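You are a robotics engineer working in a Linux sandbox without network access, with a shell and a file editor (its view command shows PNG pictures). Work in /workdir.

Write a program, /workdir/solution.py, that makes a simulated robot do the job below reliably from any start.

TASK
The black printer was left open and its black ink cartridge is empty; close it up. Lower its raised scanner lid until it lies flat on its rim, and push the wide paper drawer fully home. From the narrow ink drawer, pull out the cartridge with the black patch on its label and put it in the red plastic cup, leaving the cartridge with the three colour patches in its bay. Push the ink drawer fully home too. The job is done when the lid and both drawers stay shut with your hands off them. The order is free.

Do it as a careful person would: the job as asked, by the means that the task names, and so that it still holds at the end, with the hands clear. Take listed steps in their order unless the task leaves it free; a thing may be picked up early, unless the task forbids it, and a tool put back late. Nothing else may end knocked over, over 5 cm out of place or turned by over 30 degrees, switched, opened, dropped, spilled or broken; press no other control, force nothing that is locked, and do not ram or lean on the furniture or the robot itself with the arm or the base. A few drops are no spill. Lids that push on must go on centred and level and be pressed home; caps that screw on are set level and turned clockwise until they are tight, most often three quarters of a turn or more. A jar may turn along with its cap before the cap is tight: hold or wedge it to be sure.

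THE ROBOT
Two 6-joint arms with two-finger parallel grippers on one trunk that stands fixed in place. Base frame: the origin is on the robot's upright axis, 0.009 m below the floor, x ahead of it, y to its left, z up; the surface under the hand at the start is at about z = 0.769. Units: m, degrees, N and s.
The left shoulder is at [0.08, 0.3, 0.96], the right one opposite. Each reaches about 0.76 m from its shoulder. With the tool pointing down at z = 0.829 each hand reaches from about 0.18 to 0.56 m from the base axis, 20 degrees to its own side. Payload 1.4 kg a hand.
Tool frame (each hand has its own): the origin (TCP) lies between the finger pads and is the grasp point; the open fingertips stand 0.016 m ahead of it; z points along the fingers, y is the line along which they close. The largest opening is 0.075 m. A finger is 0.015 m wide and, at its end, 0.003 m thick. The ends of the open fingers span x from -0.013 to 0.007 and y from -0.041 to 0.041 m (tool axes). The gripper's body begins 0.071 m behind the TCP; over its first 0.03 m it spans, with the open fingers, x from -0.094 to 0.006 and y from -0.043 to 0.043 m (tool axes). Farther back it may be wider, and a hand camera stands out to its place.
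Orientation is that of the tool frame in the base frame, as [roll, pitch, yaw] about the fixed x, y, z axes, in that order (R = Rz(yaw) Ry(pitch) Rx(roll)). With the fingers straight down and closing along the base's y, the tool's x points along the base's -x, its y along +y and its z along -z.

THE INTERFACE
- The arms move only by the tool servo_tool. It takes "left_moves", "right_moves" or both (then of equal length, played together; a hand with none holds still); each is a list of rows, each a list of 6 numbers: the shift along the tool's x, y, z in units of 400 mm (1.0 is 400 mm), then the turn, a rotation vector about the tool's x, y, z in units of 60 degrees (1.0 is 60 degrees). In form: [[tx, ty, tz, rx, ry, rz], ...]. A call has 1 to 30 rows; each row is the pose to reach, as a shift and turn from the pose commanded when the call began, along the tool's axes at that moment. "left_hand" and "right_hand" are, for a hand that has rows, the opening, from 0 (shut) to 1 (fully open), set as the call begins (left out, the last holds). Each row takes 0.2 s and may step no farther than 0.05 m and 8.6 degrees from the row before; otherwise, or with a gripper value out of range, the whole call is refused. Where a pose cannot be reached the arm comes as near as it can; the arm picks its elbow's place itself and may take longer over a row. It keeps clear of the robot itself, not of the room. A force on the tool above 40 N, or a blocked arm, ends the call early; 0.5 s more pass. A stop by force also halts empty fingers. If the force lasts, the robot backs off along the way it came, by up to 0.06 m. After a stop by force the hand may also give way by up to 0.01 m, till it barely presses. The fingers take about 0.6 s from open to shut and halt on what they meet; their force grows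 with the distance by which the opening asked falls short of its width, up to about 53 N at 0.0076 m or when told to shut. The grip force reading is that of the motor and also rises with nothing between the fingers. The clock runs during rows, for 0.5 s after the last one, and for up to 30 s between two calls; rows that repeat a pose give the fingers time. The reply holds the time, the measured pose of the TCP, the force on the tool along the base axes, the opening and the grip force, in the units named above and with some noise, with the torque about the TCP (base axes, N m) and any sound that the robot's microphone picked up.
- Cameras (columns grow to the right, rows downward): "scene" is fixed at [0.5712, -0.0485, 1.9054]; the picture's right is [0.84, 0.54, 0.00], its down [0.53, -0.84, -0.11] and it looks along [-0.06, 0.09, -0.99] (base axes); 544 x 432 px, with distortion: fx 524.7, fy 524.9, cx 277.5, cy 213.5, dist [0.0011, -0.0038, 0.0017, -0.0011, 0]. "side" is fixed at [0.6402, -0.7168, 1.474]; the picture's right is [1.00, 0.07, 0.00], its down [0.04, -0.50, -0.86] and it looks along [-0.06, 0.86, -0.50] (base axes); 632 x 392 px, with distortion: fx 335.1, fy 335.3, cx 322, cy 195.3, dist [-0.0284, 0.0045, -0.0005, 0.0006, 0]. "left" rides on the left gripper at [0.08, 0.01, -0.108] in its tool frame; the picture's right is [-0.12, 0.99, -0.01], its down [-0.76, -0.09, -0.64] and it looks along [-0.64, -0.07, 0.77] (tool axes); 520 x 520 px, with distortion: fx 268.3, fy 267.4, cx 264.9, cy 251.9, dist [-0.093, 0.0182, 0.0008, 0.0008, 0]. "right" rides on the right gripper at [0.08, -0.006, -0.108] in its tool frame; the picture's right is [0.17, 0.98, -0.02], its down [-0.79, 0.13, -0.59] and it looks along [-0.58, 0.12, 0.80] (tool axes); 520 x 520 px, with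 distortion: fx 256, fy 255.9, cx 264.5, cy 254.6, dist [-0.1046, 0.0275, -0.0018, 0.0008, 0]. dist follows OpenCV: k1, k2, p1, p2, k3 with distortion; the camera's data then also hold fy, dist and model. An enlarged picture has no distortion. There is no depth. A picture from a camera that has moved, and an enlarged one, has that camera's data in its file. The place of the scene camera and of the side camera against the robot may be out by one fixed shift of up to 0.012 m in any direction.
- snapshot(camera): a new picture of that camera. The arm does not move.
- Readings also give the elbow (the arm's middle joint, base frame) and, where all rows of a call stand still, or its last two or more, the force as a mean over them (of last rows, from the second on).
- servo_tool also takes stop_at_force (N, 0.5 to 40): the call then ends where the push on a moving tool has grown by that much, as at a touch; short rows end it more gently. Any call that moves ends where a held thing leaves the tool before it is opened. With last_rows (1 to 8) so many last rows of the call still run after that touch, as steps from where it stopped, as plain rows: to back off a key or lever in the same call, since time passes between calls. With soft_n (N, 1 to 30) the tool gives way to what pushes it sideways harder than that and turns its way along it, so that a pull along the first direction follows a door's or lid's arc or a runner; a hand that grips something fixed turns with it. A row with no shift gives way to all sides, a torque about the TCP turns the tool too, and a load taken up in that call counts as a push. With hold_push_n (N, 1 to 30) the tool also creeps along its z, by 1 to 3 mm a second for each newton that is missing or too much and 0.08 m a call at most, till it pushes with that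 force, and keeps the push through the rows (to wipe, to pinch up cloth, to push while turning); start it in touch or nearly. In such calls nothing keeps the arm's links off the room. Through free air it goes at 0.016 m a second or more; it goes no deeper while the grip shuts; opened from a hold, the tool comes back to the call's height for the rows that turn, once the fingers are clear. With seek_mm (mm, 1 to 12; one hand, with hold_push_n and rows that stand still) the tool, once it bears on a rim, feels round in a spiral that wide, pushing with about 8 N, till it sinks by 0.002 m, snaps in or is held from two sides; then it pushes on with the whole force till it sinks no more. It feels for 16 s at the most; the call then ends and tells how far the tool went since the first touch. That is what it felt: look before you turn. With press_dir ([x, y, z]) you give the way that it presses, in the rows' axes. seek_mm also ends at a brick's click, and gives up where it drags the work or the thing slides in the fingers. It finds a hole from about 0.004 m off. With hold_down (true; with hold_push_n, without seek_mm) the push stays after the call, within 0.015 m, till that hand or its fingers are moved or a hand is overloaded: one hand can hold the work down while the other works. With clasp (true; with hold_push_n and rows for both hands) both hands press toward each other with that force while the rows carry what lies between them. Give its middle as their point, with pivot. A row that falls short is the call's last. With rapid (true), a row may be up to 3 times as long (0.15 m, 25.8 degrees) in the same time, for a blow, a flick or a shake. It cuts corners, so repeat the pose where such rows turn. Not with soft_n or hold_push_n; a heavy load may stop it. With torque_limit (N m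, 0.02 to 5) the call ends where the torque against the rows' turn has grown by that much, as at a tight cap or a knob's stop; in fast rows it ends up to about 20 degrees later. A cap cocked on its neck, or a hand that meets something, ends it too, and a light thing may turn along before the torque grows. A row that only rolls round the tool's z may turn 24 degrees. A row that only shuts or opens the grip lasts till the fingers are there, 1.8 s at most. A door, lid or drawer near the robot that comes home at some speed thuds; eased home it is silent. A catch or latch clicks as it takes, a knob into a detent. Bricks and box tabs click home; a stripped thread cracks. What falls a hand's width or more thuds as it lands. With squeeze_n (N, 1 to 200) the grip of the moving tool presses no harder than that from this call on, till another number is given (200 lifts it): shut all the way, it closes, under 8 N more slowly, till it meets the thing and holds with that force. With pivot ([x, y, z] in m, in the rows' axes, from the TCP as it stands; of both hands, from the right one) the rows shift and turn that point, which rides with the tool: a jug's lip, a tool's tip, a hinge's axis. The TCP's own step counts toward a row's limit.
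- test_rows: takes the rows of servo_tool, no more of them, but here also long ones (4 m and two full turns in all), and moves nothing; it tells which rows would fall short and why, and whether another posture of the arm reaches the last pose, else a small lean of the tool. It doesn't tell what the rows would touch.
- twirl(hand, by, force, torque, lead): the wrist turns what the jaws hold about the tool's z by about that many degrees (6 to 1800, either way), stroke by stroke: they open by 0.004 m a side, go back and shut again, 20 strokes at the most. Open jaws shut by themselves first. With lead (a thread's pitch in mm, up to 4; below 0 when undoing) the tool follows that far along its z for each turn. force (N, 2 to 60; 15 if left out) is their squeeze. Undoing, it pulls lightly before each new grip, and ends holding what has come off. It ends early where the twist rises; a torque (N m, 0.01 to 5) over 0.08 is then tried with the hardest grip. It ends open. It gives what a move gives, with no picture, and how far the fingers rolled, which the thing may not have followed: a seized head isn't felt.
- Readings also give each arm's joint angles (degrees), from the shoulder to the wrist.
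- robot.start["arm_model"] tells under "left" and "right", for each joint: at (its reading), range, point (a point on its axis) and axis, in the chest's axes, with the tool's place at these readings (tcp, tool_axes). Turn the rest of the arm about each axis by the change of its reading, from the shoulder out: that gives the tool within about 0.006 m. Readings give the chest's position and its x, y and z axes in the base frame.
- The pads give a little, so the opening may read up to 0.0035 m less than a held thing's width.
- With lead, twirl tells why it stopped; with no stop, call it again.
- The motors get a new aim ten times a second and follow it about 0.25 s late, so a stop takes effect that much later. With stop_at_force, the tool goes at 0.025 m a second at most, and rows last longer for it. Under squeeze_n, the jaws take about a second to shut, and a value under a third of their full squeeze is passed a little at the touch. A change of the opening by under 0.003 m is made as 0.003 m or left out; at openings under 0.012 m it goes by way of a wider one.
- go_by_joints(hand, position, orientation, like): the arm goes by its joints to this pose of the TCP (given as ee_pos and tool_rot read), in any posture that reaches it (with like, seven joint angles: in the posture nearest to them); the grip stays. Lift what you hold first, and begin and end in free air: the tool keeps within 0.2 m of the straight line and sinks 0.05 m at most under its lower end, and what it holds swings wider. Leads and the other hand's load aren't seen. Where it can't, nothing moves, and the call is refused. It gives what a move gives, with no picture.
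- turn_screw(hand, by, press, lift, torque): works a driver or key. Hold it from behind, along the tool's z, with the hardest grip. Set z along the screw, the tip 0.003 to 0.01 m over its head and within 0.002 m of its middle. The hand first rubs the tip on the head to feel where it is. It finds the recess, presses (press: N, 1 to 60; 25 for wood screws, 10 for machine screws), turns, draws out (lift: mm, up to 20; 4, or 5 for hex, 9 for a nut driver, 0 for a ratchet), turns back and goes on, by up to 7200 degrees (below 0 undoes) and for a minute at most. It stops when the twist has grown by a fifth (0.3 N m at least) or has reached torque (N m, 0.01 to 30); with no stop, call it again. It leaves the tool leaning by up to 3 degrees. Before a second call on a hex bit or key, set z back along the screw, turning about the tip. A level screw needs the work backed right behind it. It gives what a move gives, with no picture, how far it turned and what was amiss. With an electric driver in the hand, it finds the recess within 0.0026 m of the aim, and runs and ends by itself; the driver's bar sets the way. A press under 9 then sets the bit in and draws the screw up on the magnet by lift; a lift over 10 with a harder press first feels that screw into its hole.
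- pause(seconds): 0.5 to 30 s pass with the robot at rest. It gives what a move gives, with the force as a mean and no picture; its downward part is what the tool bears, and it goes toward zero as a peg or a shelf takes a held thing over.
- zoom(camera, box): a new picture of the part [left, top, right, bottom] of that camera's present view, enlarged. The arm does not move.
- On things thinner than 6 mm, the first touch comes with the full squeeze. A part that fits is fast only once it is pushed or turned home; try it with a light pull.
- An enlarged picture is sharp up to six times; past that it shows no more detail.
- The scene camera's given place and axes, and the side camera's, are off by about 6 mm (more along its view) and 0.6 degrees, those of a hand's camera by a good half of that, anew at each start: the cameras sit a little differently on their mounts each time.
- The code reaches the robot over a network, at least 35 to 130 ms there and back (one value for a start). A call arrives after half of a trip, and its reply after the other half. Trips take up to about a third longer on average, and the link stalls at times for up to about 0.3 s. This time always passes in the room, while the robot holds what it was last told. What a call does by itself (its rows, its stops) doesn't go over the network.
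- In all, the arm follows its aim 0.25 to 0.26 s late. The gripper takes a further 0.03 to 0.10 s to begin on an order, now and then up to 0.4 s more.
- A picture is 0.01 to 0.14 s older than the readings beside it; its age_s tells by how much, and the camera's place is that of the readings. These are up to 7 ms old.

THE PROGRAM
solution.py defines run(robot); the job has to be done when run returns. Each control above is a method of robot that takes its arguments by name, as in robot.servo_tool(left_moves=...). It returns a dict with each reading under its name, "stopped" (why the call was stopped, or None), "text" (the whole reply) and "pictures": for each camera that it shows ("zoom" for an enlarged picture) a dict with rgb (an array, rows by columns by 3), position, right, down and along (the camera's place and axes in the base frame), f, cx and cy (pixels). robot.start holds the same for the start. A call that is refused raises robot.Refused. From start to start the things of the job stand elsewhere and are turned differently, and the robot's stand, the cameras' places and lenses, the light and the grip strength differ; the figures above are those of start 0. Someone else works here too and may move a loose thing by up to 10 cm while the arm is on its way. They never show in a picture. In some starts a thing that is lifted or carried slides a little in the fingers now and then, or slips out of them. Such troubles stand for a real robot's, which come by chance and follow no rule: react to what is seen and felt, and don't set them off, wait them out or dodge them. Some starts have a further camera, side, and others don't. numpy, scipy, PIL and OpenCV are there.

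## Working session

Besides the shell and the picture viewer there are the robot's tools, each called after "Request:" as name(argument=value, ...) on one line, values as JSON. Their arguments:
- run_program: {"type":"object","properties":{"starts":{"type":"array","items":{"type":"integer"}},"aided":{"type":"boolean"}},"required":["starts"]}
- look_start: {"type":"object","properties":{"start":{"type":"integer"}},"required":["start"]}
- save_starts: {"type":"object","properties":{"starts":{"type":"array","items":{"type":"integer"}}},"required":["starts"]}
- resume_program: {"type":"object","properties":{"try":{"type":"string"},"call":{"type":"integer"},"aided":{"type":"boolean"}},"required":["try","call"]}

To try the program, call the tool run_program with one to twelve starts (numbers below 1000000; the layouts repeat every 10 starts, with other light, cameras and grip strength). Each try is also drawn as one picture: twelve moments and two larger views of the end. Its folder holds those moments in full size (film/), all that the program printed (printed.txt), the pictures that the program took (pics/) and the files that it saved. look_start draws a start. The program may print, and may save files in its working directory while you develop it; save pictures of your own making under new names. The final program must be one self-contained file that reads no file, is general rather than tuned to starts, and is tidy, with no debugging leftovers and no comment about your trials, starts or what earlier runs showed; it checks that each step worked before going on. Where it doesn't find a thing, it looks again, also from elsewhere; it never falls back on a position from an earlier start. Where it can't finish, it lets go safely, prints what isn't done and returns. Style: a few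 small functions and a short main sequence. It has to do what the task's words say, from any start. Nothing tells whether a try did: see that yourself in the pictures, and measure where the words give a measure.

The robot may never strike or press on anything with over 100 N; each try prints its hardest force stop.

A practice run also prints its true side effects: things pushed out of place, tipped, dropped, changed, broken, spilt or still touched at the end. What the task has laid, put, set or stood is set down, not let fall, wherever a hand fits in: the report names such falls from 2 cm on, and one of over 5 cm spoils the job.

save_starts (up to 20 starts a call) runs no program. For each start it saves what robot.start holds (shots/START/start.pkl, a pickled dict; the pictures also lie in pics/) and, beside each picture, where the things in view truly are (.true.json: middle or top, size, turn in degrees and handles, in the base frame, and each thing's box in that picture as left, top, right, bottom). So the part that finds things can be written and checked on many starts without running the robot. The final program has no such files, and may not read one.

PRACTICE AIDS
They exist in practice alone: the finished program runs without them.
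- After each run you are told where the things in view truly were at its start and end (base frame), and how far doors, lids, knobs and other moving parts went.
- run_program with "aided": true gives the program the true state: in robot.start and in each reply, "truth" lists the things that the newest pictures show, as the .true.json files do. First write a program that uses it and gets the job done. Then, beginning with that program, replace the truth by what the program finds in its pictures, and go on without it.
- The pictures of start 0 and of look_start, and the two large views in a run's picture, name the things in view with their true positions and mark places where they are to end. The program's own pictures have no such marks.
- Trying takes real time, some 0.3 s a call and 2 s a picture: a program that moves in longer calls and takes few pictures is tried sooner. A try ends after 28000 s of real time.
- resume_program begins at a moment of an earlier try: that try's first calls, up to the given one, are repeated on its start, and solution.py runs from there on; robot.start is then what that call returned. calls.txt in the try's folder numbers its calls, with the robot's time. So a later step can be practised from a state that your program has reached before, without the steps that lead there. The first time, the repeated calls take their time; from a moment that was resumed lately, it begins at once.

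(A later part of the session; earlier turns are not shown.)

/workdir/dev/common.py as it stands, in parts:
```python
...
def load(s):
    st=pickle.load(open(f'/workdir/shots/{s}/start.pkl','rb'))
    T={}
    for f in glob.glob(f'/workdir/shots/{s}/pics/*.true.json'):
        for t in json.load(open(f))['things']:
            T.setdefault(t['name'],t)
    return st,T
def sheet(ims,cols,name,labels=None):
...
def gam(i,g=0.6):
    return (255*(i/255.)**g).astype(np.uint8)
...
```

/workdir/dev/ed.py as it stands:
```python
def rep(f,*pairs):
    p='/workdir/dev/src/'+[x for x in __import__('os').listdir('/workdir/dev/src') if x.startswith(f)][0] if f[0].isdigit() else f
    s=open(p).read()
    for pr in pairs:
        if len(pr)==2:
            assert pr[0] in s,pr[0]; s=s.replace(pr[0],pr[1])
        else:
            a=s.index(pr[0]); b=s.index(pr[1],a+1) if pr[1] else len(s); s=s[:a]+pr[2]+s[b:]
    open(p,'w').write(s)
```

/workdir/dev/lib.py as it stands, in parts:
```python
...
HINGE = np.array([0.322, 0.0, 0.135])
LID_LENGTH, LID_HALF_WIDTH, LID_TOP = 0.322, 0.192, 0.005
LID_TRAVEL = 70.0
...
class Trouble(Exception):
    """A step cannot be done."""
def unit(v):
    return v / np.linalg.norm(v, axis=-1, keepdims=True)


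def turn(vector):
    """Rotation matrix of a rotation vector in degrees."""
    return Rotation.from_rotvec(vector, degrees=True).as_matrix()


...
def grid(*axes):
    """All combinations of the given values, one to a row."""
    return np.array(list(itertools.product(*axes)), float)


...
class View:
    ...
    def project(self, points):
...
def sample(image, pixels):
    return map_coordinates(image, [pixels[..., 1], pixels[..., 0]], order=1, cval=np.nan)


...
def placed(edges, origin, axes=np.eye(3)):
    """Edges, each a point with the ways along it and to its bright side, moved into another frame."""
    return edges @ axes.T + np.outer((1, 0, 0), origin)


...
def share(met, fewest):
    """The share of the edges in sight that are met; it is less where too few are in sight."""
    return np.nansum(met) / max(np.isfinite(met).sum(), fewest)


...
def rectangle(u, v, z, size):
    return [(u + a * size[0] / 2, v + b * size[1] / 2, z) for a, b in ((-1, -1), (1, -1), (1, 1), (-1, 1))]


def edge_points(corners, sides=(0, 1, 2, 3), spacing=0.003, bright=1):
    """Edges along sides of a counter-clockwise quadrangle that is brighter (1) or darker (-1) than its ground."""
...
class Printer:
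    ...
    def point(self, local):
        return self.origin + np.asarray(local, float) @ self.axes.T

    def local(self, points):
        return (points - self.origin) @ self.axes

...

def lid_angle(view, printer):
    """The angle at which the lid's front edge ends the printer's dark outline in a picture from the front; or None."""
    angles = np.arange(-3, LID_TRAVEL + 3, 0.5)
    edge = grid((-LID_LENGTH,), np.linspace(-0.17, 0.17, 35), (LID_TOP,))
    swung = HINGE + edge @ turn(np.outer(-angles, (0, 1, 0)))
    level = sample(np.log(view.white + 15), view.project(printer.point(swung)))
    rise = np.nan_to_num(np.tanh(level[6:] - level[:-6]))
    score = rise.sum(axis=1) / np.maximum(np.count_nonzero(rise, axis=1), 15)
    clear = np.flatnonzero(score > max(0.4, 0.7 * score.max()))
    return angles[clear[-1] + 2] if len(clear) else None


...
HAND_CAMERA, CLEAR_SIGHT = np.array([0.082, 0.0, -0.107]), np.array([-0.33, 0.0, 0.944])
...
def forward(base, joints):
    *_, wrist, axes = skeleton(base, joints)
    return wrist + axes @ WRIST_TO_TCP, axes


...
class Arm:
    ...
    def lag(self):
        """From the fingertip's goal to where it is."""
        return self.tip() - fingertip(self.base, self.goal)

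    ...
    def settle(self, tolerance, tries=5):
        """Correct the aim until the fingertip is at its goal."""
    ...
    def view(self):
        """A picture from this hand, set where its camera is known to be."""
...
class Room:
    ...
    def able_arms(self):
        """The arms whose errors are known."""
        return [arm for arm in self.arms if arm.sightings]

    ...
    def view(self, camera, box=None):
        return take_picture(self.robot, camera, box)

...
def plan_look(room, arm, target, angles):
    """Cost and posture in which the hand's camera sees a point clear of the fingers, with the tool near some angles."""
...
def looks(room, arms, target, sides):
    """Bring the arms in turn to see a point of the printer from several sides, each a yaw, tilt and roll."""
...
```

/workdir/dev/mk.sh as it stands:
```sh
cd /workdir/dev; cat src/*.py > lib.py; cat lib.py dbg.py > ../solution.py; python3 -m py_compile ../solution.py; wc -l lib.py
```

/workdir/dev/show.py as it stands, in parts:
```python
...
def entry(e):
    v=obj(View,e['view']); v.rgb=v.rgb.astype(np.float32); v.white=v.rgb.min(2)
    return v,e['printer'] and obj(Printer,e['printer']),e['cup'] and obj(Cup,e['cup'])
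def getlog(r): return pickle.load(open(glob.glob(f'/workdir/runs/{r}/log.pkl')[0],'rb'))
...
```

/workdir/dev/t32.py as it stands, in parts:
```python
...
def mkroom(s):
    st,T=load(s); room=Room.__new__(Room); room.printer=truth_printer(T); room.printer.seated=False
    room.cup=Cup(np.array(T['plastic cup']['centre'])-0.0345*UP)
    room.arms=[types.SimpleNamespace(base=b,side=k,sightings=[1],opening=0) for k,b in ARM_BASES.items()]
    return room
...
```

View /workdir/tmp/a.png

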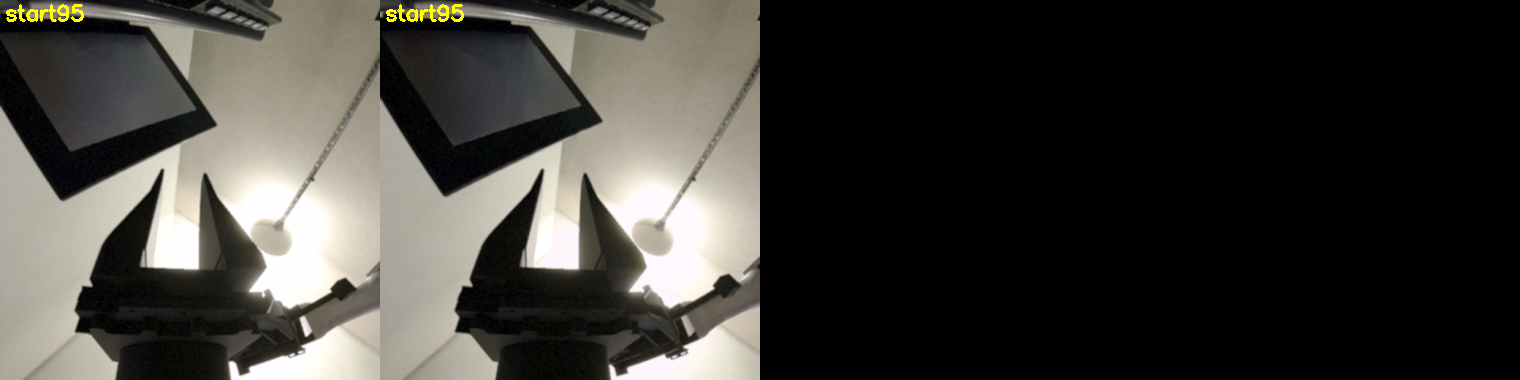

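```bash
cd /workdir/dev && cat show.py; cat > t42.py <<'E'
from show import *
import pickle
D=[]
for d in sorted(glob.glob('/workdir/runs/0[23]*')):
    try: lg=getlog(d.split('/')[-1])
    except Exception: continue
    for e in lg:
        if 'find_lid' in e['who'] and e['T']: D.append((d[-11:],e))
pickle.dump(D,open('/workdir/tmp/lids.pkl','wb')); print(len(D))
E
python3 t42.py
```

```text
from common import *
from lib import *
import sys
def obj(c,d): o=c.__new__(c); o.__dict__.update(d); return o
def entry(e):
    v=obj(View,e['view']); v.rgb=v.rgb.astype(np.float32); v.white=v.rgb.min(2)
    return v,e['printer'] and obj(Printer,e['printer']),e['cup'] and obj(Cup,e['cup'])
def getlog(r): return pickle.load(open(glob.glob(f'/workdir/runs/{r}/log.pkl')[0],'rb'))
def draw(e,k=1.25,over=True):
    v,pr,cup=entry(e); im=cv2.resize(gam(v.rgb,0.7),None,fx=k,fy=k,interpolation=cv2.INTER_CUBIC); pts=[]
    if pr and over:
        for P,d in zip(pr.edges(),(0,pr.ink,pr.ink,pr.paper)): pts+=list(pr.point(P[:,0]-[d,0,0]))
    if cup and over: pts+=list(cup.edges()[:,0])
    if pts:
      for u,w in (v.project(np.array(pts))+0.5)*k-0.5: cv2.circle(im,(int(round(u)),int(round(w))),0,(0,255,0),-1)
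    return im
if __name__=='__main__':
    ims=[];lab=[]
    for a in sys.argv[1:]:
        if '_' in a: L=getlog(a); r=a
        else: ims.append(draw(L[int(a)],1.25 if len(sys.argv)<6 else 0.9)); lab.append(r[9:]+':'+a)
    sheet(ims,3 if len(ims)<7 else 4,'a.png',lab)
69
```

```bash
cd /workdir/dev && cat > t43.py <<'E'
from show import *
D=pickle.load(open('/workdir/tmp/lids.pkl','rb'))
def curve(view,printer):
    angles = np.arange(-3, LID_TRAVEL + 3, 0.5)
    edge = grid((-LID_LENGTH,), np.linspace(-0.17, 0.17, 35), (LID_TOP,))
    swung = HINGE + edge @ turn(np.outer(-angles, (0, 1, 0)))
    level = sample(np.log(view.white + 15), view.project(printer.point(swung)))
    rise = np.nan_to_num(np.tanh(level[6:] - level[:-6]))
    return angles[3:-3],rise.sum(axis=1) / np.maximum(np.count_nonzero(rise, axis=1), 15),swung
ims=[];lab=[];o=[]
for n,e in D:
    v,pr,_=entry(e); a,s,sw=curve(v,pr); t=e['T']['printer scanner lid']['now']
    near=s[abs(a-t)<6].max(); low=s[a<t-6].max() if t>6 else 0; hi=s[a>t+6].max()
    o.append((near,'%s%s %.2f lo%.2f hi%.2f d%.1f'%(n[-2:],e['cam'][0],near,low,hi,(lid_angle(v,pr) or 0)-t)))
    if n[-1] in '589' and n>'032':
        im=gam(v.rgb,0.7).copy()
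        for i in (6,int(round((t+3)*2))):
            for u,w in v.project(pr.point(sw[i])): cv2.circle(im,(int(u),int(w)),1,(0,255,0),-1)
        for u,w in v.project(pr.point(sw[::6,[0,-1]].reshape(-1,3))): cv2.circle(im,(int(u),int(w)),1,(255,0,0),-1)
        ims.append(cv2.resize(im,(380,380),interpolation=cv2.INTER_AREA));lab.append(n[-2:]+e['cam'])
print(*[x for _,x in sorted(o)[:16]],sep='\n'); sheet(ims[:8],4,'a.png',lab)
E
python3 t43.py
```

```text
95r 0.04 lo0.68 hi0.06 d-36.7
95r 0.38 lo0.66 hi0.40 d-33.9
75r 0.76 lo0.66 hi0.25 d3.8
55r 0.85 lo0.77 hi0.16 d2.8
89r 0.88 lo0.07 hi0.02 d-2.2
79r 0.88 lo0.08 hi0.00 d-2.2
29r 0.88 lo0.08 hi0.02 d-0.7
42r 0.88 lo0.27 hi0.02 d0.9
12r 0.89 lo0.39 hi0.02 d-0.4
78l 0.90 lo0.28 hi0.02 d1.2
46r 0.90 lo0.86 hi0.01 d-4.3
46r 0.90 lo0.86 hi0.01 d-4.3
46r 0.90 lo0.87 hi0.01 d-4.3
42r 0.91 lo0.28 hi0.01 d0.9
86r 0.92 lo0.29 hi0.00 d1.2
35l 0.92 lo0.51 hi0.01 d0.8
```

View /workdir/tmp/a.png

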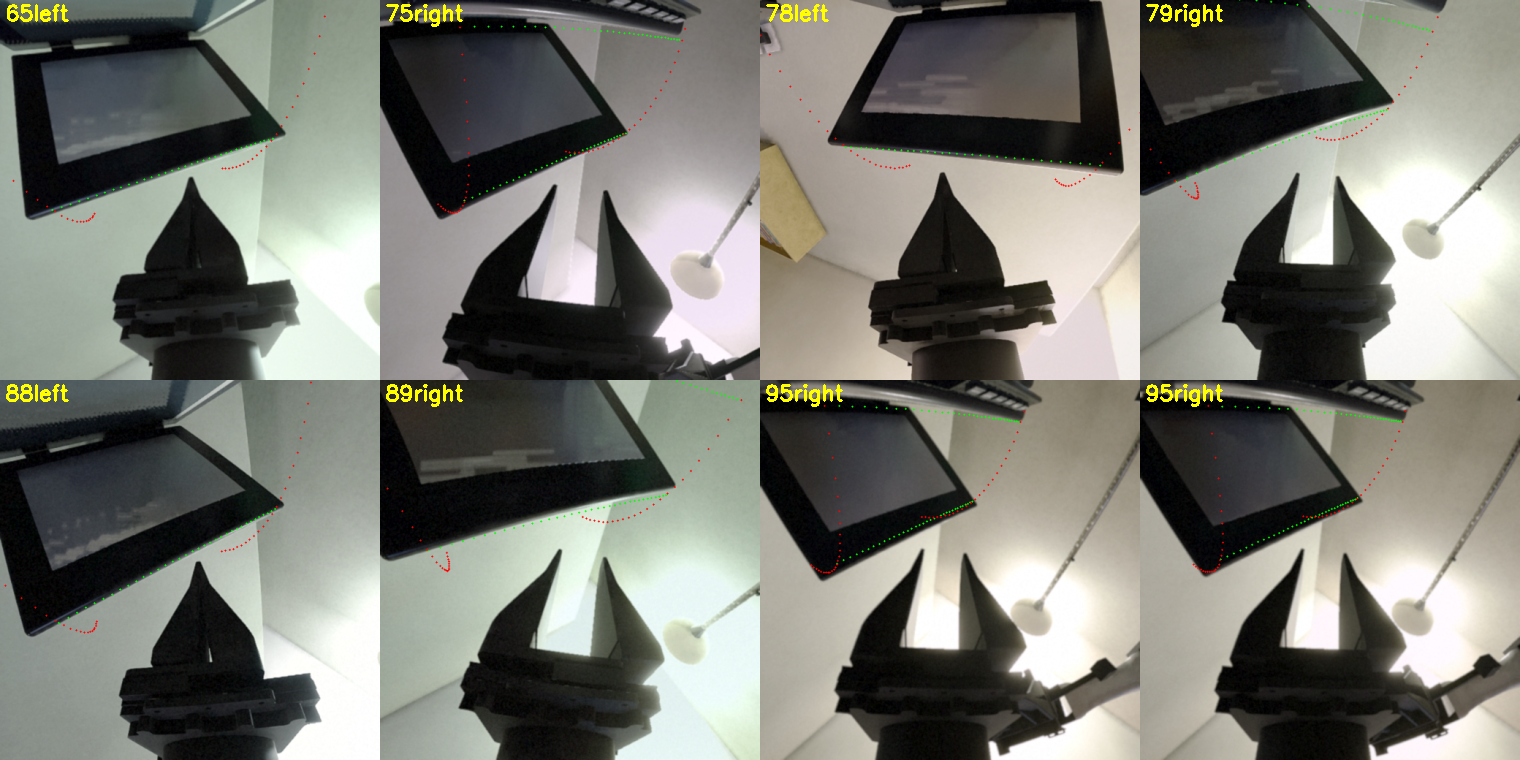

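```bash
cd /workdir/dev && cp -r src src_v37 && python3 - <<'E'
from ed import rep
rep('20',
('def find_edges(','    steps = np.arange(-np.ceil','''def in_picture(view, edges):
    """The pixels of edges, and their normals toward the bright side."""
    pixels, ahead, bright = (view.project(edges[:, 0] + 1e-3 * way) for way in (0, edges[:, 1], edges[:, 2]))
    normals = unit(ahead - pixels + 1e-9)[:, ::-1] * (1, -1)
    return pixels, normals * np.sign(np.sum(normals * (bright - pixels), axis=1, keepdims=True))


def find_edges(view, image, edges, reach):
    """The dark-to-bright step nearest to each expected edge: which were found, their pixels and normals."""
    pixels, normals = in_picture(view, edges)
'''),
('def lid_angle(','def printer_in','''def lid_angle(view, printer):
    """The angle at which the raised lid's outline is darkest against the room, in a picture from below; or None."""
    corners = rectangle(0.1 - LID_LENGTH, 0, 0, (0.2, 2 * LID_HALF_WIDTH))
    edges, level = edge_points(corners, (0, 2, 3), 0.01, bright=-1), np.log(view.white + 15)

    def contrast(angle):
        pixels, normals = in_picture(view, placed(edges, printer.point(HINGE), printer.axes @ turn((0, angle, 0))))
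        across = np.multiply.outer((3, 6, 9, 12, 15), normals)
        return share(np.tanh(sample(level, pixels + across) - sample(level, pixels - across)), 2 * len(edges))

    angle = max(np.arange(8, LID_TRAVEL, 0.5), key=contrast)
    return angle if contrast(angle) > 0.5 else None


'''))
E
sh mk.sh; cat > t44.py <<'E'
from show import *
import lib,inspect
exec(inspect.getsource(lib.lid_angle).replace('def lid_angle','def lid2').replace('return angle if contrast(angle) > 0.5 else None','A=np.arange(8,70,.5); return A,np.array([contrast(a) for a in A])'),lib.__dict__)
D=pickle.load(open('/workdir/tmp/lids.pkl','rb')); rg=np.random.default_rng(0); o=[];P=[]
for n,e in D:
    v,pr,_=entry(e); t=e['T']['printer scanner lid']['now']; a,s=lib.lid2(v,pr)
    o.append((s.max(),a[s.argmax()]-t,s[abs(a-t)>10].max(),n[:3]+'_'+n[-2:]+e['cam'][0]))
    if n[-2:] in('46',) and n<'029': continue
    for k in range(6):
        w=copy.copy(v); w.axes=turn(rg.normal(0,0.8,3))@v.axes; w.place=v.place+rg.normal(0,0.003,3); a,s=lib.lid2(w,pr); P.append((s.max(),a[s.argmax()]-t))
f=lambda x:'%.2f d%.1f far%.2f %s'%x
print(*map(f,sorted(o)[:8]),sep='\n');print(*map(f,sorted(o,key=lambda x:-abs(x[1]))[:9]),sep='\n'); print('far',max(x[2] for x in o),'mean d',np.mean([x[1] for x in o]))
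P=np.array(P); print(np.percentile(P,[0,1,5,50,95,99,100],axis=0).T)
E
python3 t44.py
```

```text
1354 lib.py
0.30 d-1.9 far0.14 024_12r
0.49 d1.9 far0.14 027_42r
0.51 d-3.3 far0.24 027_46r
0.52 d-3.8 far0.23 027_46r
0.52 d-3.3 far0.23 027_46r
0.52 d1.9 far0.14 029_42r
0.66 d1.6 far0.14 021_27r
0.66 d0.4 far0.04 037_12r
0.80 d5.8 far0.70 037_95r
0.84 d5.1 far0.73 037_95r
0.72 d4.8 far0.65 033_75r
0.52 d-3.8 far0.23 027_46r
0.51 d-3.3 far0.24 027_46r
0.52 d-3.3 far0.23 027_46r
0.88 d3.3 far0.63 029_55r
0.85 d-2.2 far0.06 035_89r
0.30 d-1.9 far0.14 024_12r
far 0.7339378294905996 mean d 0.033333333333332986
[[ 0.2952  0.3539  0.5258  0.793   0.935   0.9492  0.9637]
 [-3.8    -3.433  -2.6    -0.2     4.3     6.622  31.3   ]]
```

```bash
cd /workdir/dev && cat > t45.py <<'E'
from show import *
D=pickle.load(open('/workdir/tmp/lids.pkl','rb'));ims=[];lab=[]
edges=edge_points(rectangle(0.1 - LID_LENGTH, 0, 0, (0.2, 2 * LID_HALF_WIDTH)), (0, 2, 3), 0.01, bright=-1)
for n,e in D:
    k=n[:3]+'_'+n[-2:]
    if k in sys.argv[1:] and k not in lab:
        v,pr,_=entry(e); t=e['T']['printer scanner lid']['now']; im=gam(v.rgb,0.7).copy()
        for a,c in((t,(0,255,0)),(t+12,(255,0,0))):
            for u,w in in_picture(v,placed(edges, pr.point(HINGE), pr.axes @ turn((0, a, 0))))[0]: cv2.circle(im,(int(u),int(w)),1,c,-1)
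        ims.append(cv2.resize(im,(380,380),interpolation=cv2.INTER_AREA));lab.append(k); print(k,pr.local(v.place))
sheet(ims,4,'a.png',lab)
E
python3 t45.py 024_12 029_42 037_12 037_95 033_75 034_78 033_70 035_89
```

```text
024_12 [-0.2286 -0.0725  0.1817]
029_42 [-0.2308 -0.0777  0.1613]
033_70 [-0.1795 -0.03    0.1618]
033_75 [-0.1717 -0.2425  0.1307]
034_78 [-0.1601  0.078   0.2128]
035_89 [-0.132  -0.1455  0.1469]
037_12 [-0.1714 -0.0616  0.1716]
037_95 [-0.1627 -0.2413  0.1257]
```

View /workdir/tmp/a.png

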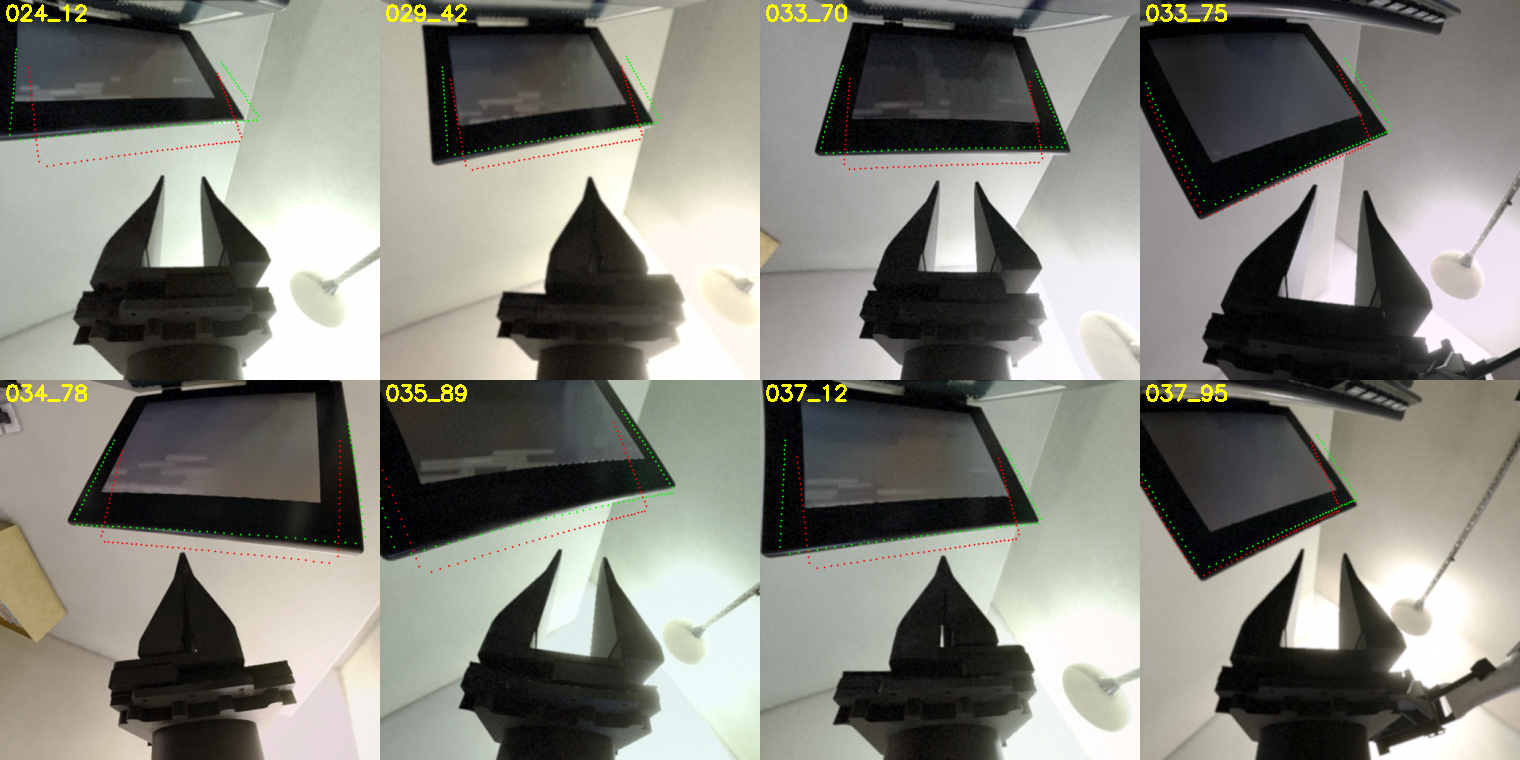

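```bash
cd /workdir/dev && python3 - <<'E'
from ed import rep
rep('20',
('    def contrast(angle):','def printer_in','''    def contrast(angle, aside):
        outline = placed(edges, printer.point(HINGE + (0, aside, 0)), printer.axes @ turn((0, angle, 0)))
        pixels, normals = in_picture(view, outline)
        across = np.multiply.outer((3, 6, 9, 12, 15), normals)
        return share(np.tanh(sample(level, pixels + across) - sample(level, pixels - across)), 2 * len(edges))

    score, angle = max((contrast(*x), x[0]) for x in grid(np.arange(8, LID_TRAVEL), np.linspace(-0.03, 0.03, 7)))
    return angle if score > 0.55 else None


'''))
rep('50',('''        """The arms whose errors are known."""
        return [arm for arm in self.arms if arm.sightings]''','''        """The arms whose errors are known, the better known first."""
        return sorted((arm for arm in self.arms if arm.sightings), key=lambda arm: -len(arm.sightings))'''))
E
sh mk.sh; cat > t44.py <<'E'
from show import *
import lib,inspect
exec(inspect.getsource(lib.lid_angle).replace('def lid_angle','def lid2').replace('return angle if score > 0.55 else None','return score,angle'),lib.__dict__)
D=pickle.load(open('/workdir/tmp/lids.pkl','rb')); rg=np.random.default_rng(0); o=[];P=[]
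for n,e in D:
    v,pr,_=entry(e); t=e['T']['printer scanner lid']['now']; s,a=lib.lid2(v,pr)
    o.append((s,a-t,n[:3]+'_'+n[-2:]+e['cam'][0]))
    if n[-2:] in('46',) and n<'029' or (n[-1]=='5' and e['cam']=='right'): continue
    for k in range(3):
        w=copy.copy(v); w.axes=turn(rg.normal(0,0.8,3))@v.axes; w.place=v.place+rg.normal(0,0.003,3); s,a=lib.lid2(w,pr); P.append((s,a-t))
f=lambda x:'%.2f d%.1f %s'%x
print(*map(f,sorted(o)[:8]),sep=' | ');print(*map(f,sorted(o,key=lambda x:-abs(x[1]))[:12]),sep=' | '); print('mean d',np.mean([x[1] for x in o]))
P=np.array(P); print(np.percentile(P,[0,1,5,50,95,99,100],axis=0).T)
E
time python3 t44.py
```

```text
1355 lib.py
0.64 d-3.8 027_46r | 0.64 d-3.8 027_46r | 0.65 d-3.8 027_46r | 0.80 d5.8 037_95r | 0.80 d0.2 034_78l | 0.82 d-0.9 023_28l | 0.84 d-0.9 036_27r | 0.84 d5.6 037_95r
0.80 d5.8 037_95r | 0.84 d5.6 037_95r | 0.64 d-3.8 027_46r | 0.64 d-3.8 027_46r | 0.65 d-3.8 027_46r | 0.89 d2.8 033_75r | 0.86 d-1.9 034_87r | 0.90 d-1.8 031_69r | 0.92 d1.8 029_55r | 0.88 d-1.7 034_79r | 0.85 d-1.7 035_89r | 0.93 d-1.6 037_12r
mean d -0.40144927536231917
[[ 0.6393  0.7332  0.7786  0.8948  0.947   0.9547  0.968 ]
 [-4.1    -3.9    -2.9    -0.6     1.4     2.544   6.1   ]]
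real	0m21.646s
user	0m21.722s
sys	0m0.120s
```

```bash
cd /workdir/dev && python3 - <<'E'
from ed import rep
rep('60',
('def find_lid(','','''def find_lid(room):
    """The lid's angle. Once it has been pushed too low to be seen, the last known angle is a safe one to start from."""
    for arm in looks(room, room.able_arms(), (0.03, 0, 0.27), grid((0, 25, -25), (100,), (0,))):
        angle = lid_angle(arm.view(), room.printer)
        if angle is not None:
            return angle
    if room.printer.lid == LID_TRAVEL:
        raise Trouble("the raised lid is not seen")
    return room.printer.lid
'''))
E
sh mk.sh; cat > t39.py <<'E'
from t32 import *
for s in range(10):
    room=mkroom(s); room.printer.lid=70; room.printer.ink=room.printer.paper=0; o=[]
    for arm in room.arms:
        c,q=plan_look(room,arm,room.printer.point((0.03,0,0.27)),(0,100,0)); p,A=forward(arm.base,q)
        o.append('%s %.2f cam%s'%(arm.side[0],c,(room.printer.local(p+A@HAND_CAMERA)*1e3).round()))
    print(s,*o)
E
python3 t39.py
```

```text
1358 lib.py
0 l 0.09 cam[-187.   -7.  189.] r 0.03 cam[-180.  -22.  162.]
1 l 0.13 cam[-177.  -47.  190.] r 0.07 cam[-174.  -39.  174.]
2 l 0.13 cam[-170.  -38.  191.] r 0.08 cam[-171.  -56.  169.]
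3 l 0.11 cam[-178.  -15.  192.] r 0.09 cam[-177.  -25.  184.]
4 l 0.10 cam[-188.  -11.  193.] r 0.06 cam[-180.  -31.  172.]
5 l 0.60 cam[-155.  -85.  218.] r 3.60 cam[-177. -153.   47.]
6 l 0.09 cam[-187.   -7.  189.] r 0.05 cam[-176.  -33.  166.]
7 l 0.11 cam[-181.  -27.  190.] r 0.05 cam[-175.  -29.  170.]
8 l 0.51 cam[-160.   74.  219.] r 18.79 cam[-199. -175.   90.]
9 l 0.06 cam[-183.    6.  181.] r 0.29 cam[-134. -132.  151.]
```

Request:
run_program(starts=[95], aided=true)

```text
start 95: the program ran to its end; ended at 206 s after 124 calls; force stops 0; side effects: none; picture: runs/038_start95/film.png
truly, at the start (base frame, m): printer scanner lid middle [0.397, 0.694, 0.999], turned to 35.5 degrees (shut 0.0, open 70.0); printer paper drawer middle [0.313, 0.594, 0.778], slid to 0.08 (shut 0.0, open 0.29); black ink cartridge middle [0.352, 0.421, 0.811], turned 140.0 degrees; plastic cup middle [0.371, 0.232, 0.803], turned -121.0 degrees; printer ink drawer middle [0.367, 0.415, 0.8], slid to 0.1 (shut 0.0, open 0.1); colour ink cartridge middle [0.376, 0.401, 0.811], turned -40.0 degrees; printer head clean key middle [0.282, 0.514, 0.875], slid to -0.0 (shut 0.0, open 0.003); printer test page key middle [0.261, 0.532, 0.875], slid to -0.0 (shut 0.0, open 0.003); printer scan key middle [0.239, 0.55, 0.875], slid to -0.0 (shut 0.0, open 0.003); printer photo key middle [0.218, 0.568, 0.875], slid to -0.0 (shut 0.0, open 0.003); stack of copy paper middle [0.319, 0.6, 0.782], turned -40.0 degrees; printer copy key middle [0.197, 0.586, 0.875], slid to -0.0 (shut 0.0, open 0.003); printer output tray middle [0.354, 0.642, 0.803], slid to 0.0 (shut 0.0, open 0.15); desk pencil drawer middle [0.656, 0.119, 0.698], slid to 0.0 (shut 0.0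, open 0.28); printer power key middle [0.175, 0.604, 0.875], slid to -0.0 (shut 0.0, open 0.003); printer middle [0.369, 0.66, 0.832], turned -40.0 degrees
truly, at the end (base frame, m): printer scanner lid middle [0.377, 0.67, 0.905], turned to -0.0 degrees (shut 0.0, open 70.0); printer paper drawer middle [0.365, 0.655, 0.778], slid to 0.0 (shut 0.0, open 0.29); black ink cartridge middle [0.368, 0.232, 0.821], turned 139.0 degrees; plastic cup middle [0.369, 0.231, 0.803], turned -122.0 degrees; printer ink drawer middle [0.431, 0.491, 0.8], slid to 0.0 (shut 0.0, open 0.1); printer head clean key middle [0.282, 0.514, 0.875], slid to -0.0 (shut 0.0, open 0.003); printer test page key middle [0.261, 0.532, 0.875], slid to -0.0 (shut 0.0, open 0.003); printer scan key middle [0.239, 0.55, 0.875], slid to -0.0 (shut 0.0, open 0.003); printer photo key middle [0.218, 0.568, 0.875], slid to -0.0 (shut 0.0, open 0.003); printer copy key middle [0.197, 0.586, 0.875], slid to -0.0 (shut 0.0, open 0.003); printer power key middle [0.175, 0.604, 0.875], slid to -0.0 (shut 0.0, open 0.003); colour ink cartridge middle [0.44, 0.478, 0.811], turned -40.0 degrees
truly, parts that move: printer scanner lid turns from 0 (shut) to 70 (open) degrees: 35.5 at the start, -0 to 35.5 on the way, -0 at the end; printer paper drawer slides from 0 (shut) to 290 (open) mm: 80 at the start, -0 to 80 on the way, 0 at the end; printer ink drawer slides from 0 (shut) to 100 (open) mm: 100 at the start, 0 to 100 on the way, 0 at the end; printer head clean key slides from 0 (shut) to 3 (open) mm: -0 at the start, -0 to -0 on the way, -0 at the end; printer test page key slides from 0 (shut) to 3 (open) mm: -0 at the start, -0 to -0 on the way, -0 at the end; printer scan key slides from 0 (shut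) to 3 (open) mm: -0 at the start, -0 to -0 on the way, -0 at the end; printer photo key slides from 0 (shut) to 3 (open) mm: -0 at the start, -0 to -0 on the way, -0 at the end; printer copy key slides from 0 (shut) to 3 (open) mm: -0 at the start, -0 to -0 on the way, -0 at the end
The printer is closed up and the cartridge is in the cup.
```

```bash
cd /workdir/dev && python3 - <<'E'
from ed import rep
rep('70',('''    arm.settle(0.002)
''','''    arm.settle(0.002)
    if np.linalg.norm(arm.lag()) > 0.015:
        raise Trouble("something is in the hand's way")
'''))
E
sh mk.sh; grep '^  lid' ../runs/038*/out.txt
```

```text
1360 lib.py
  lid 34.0
```

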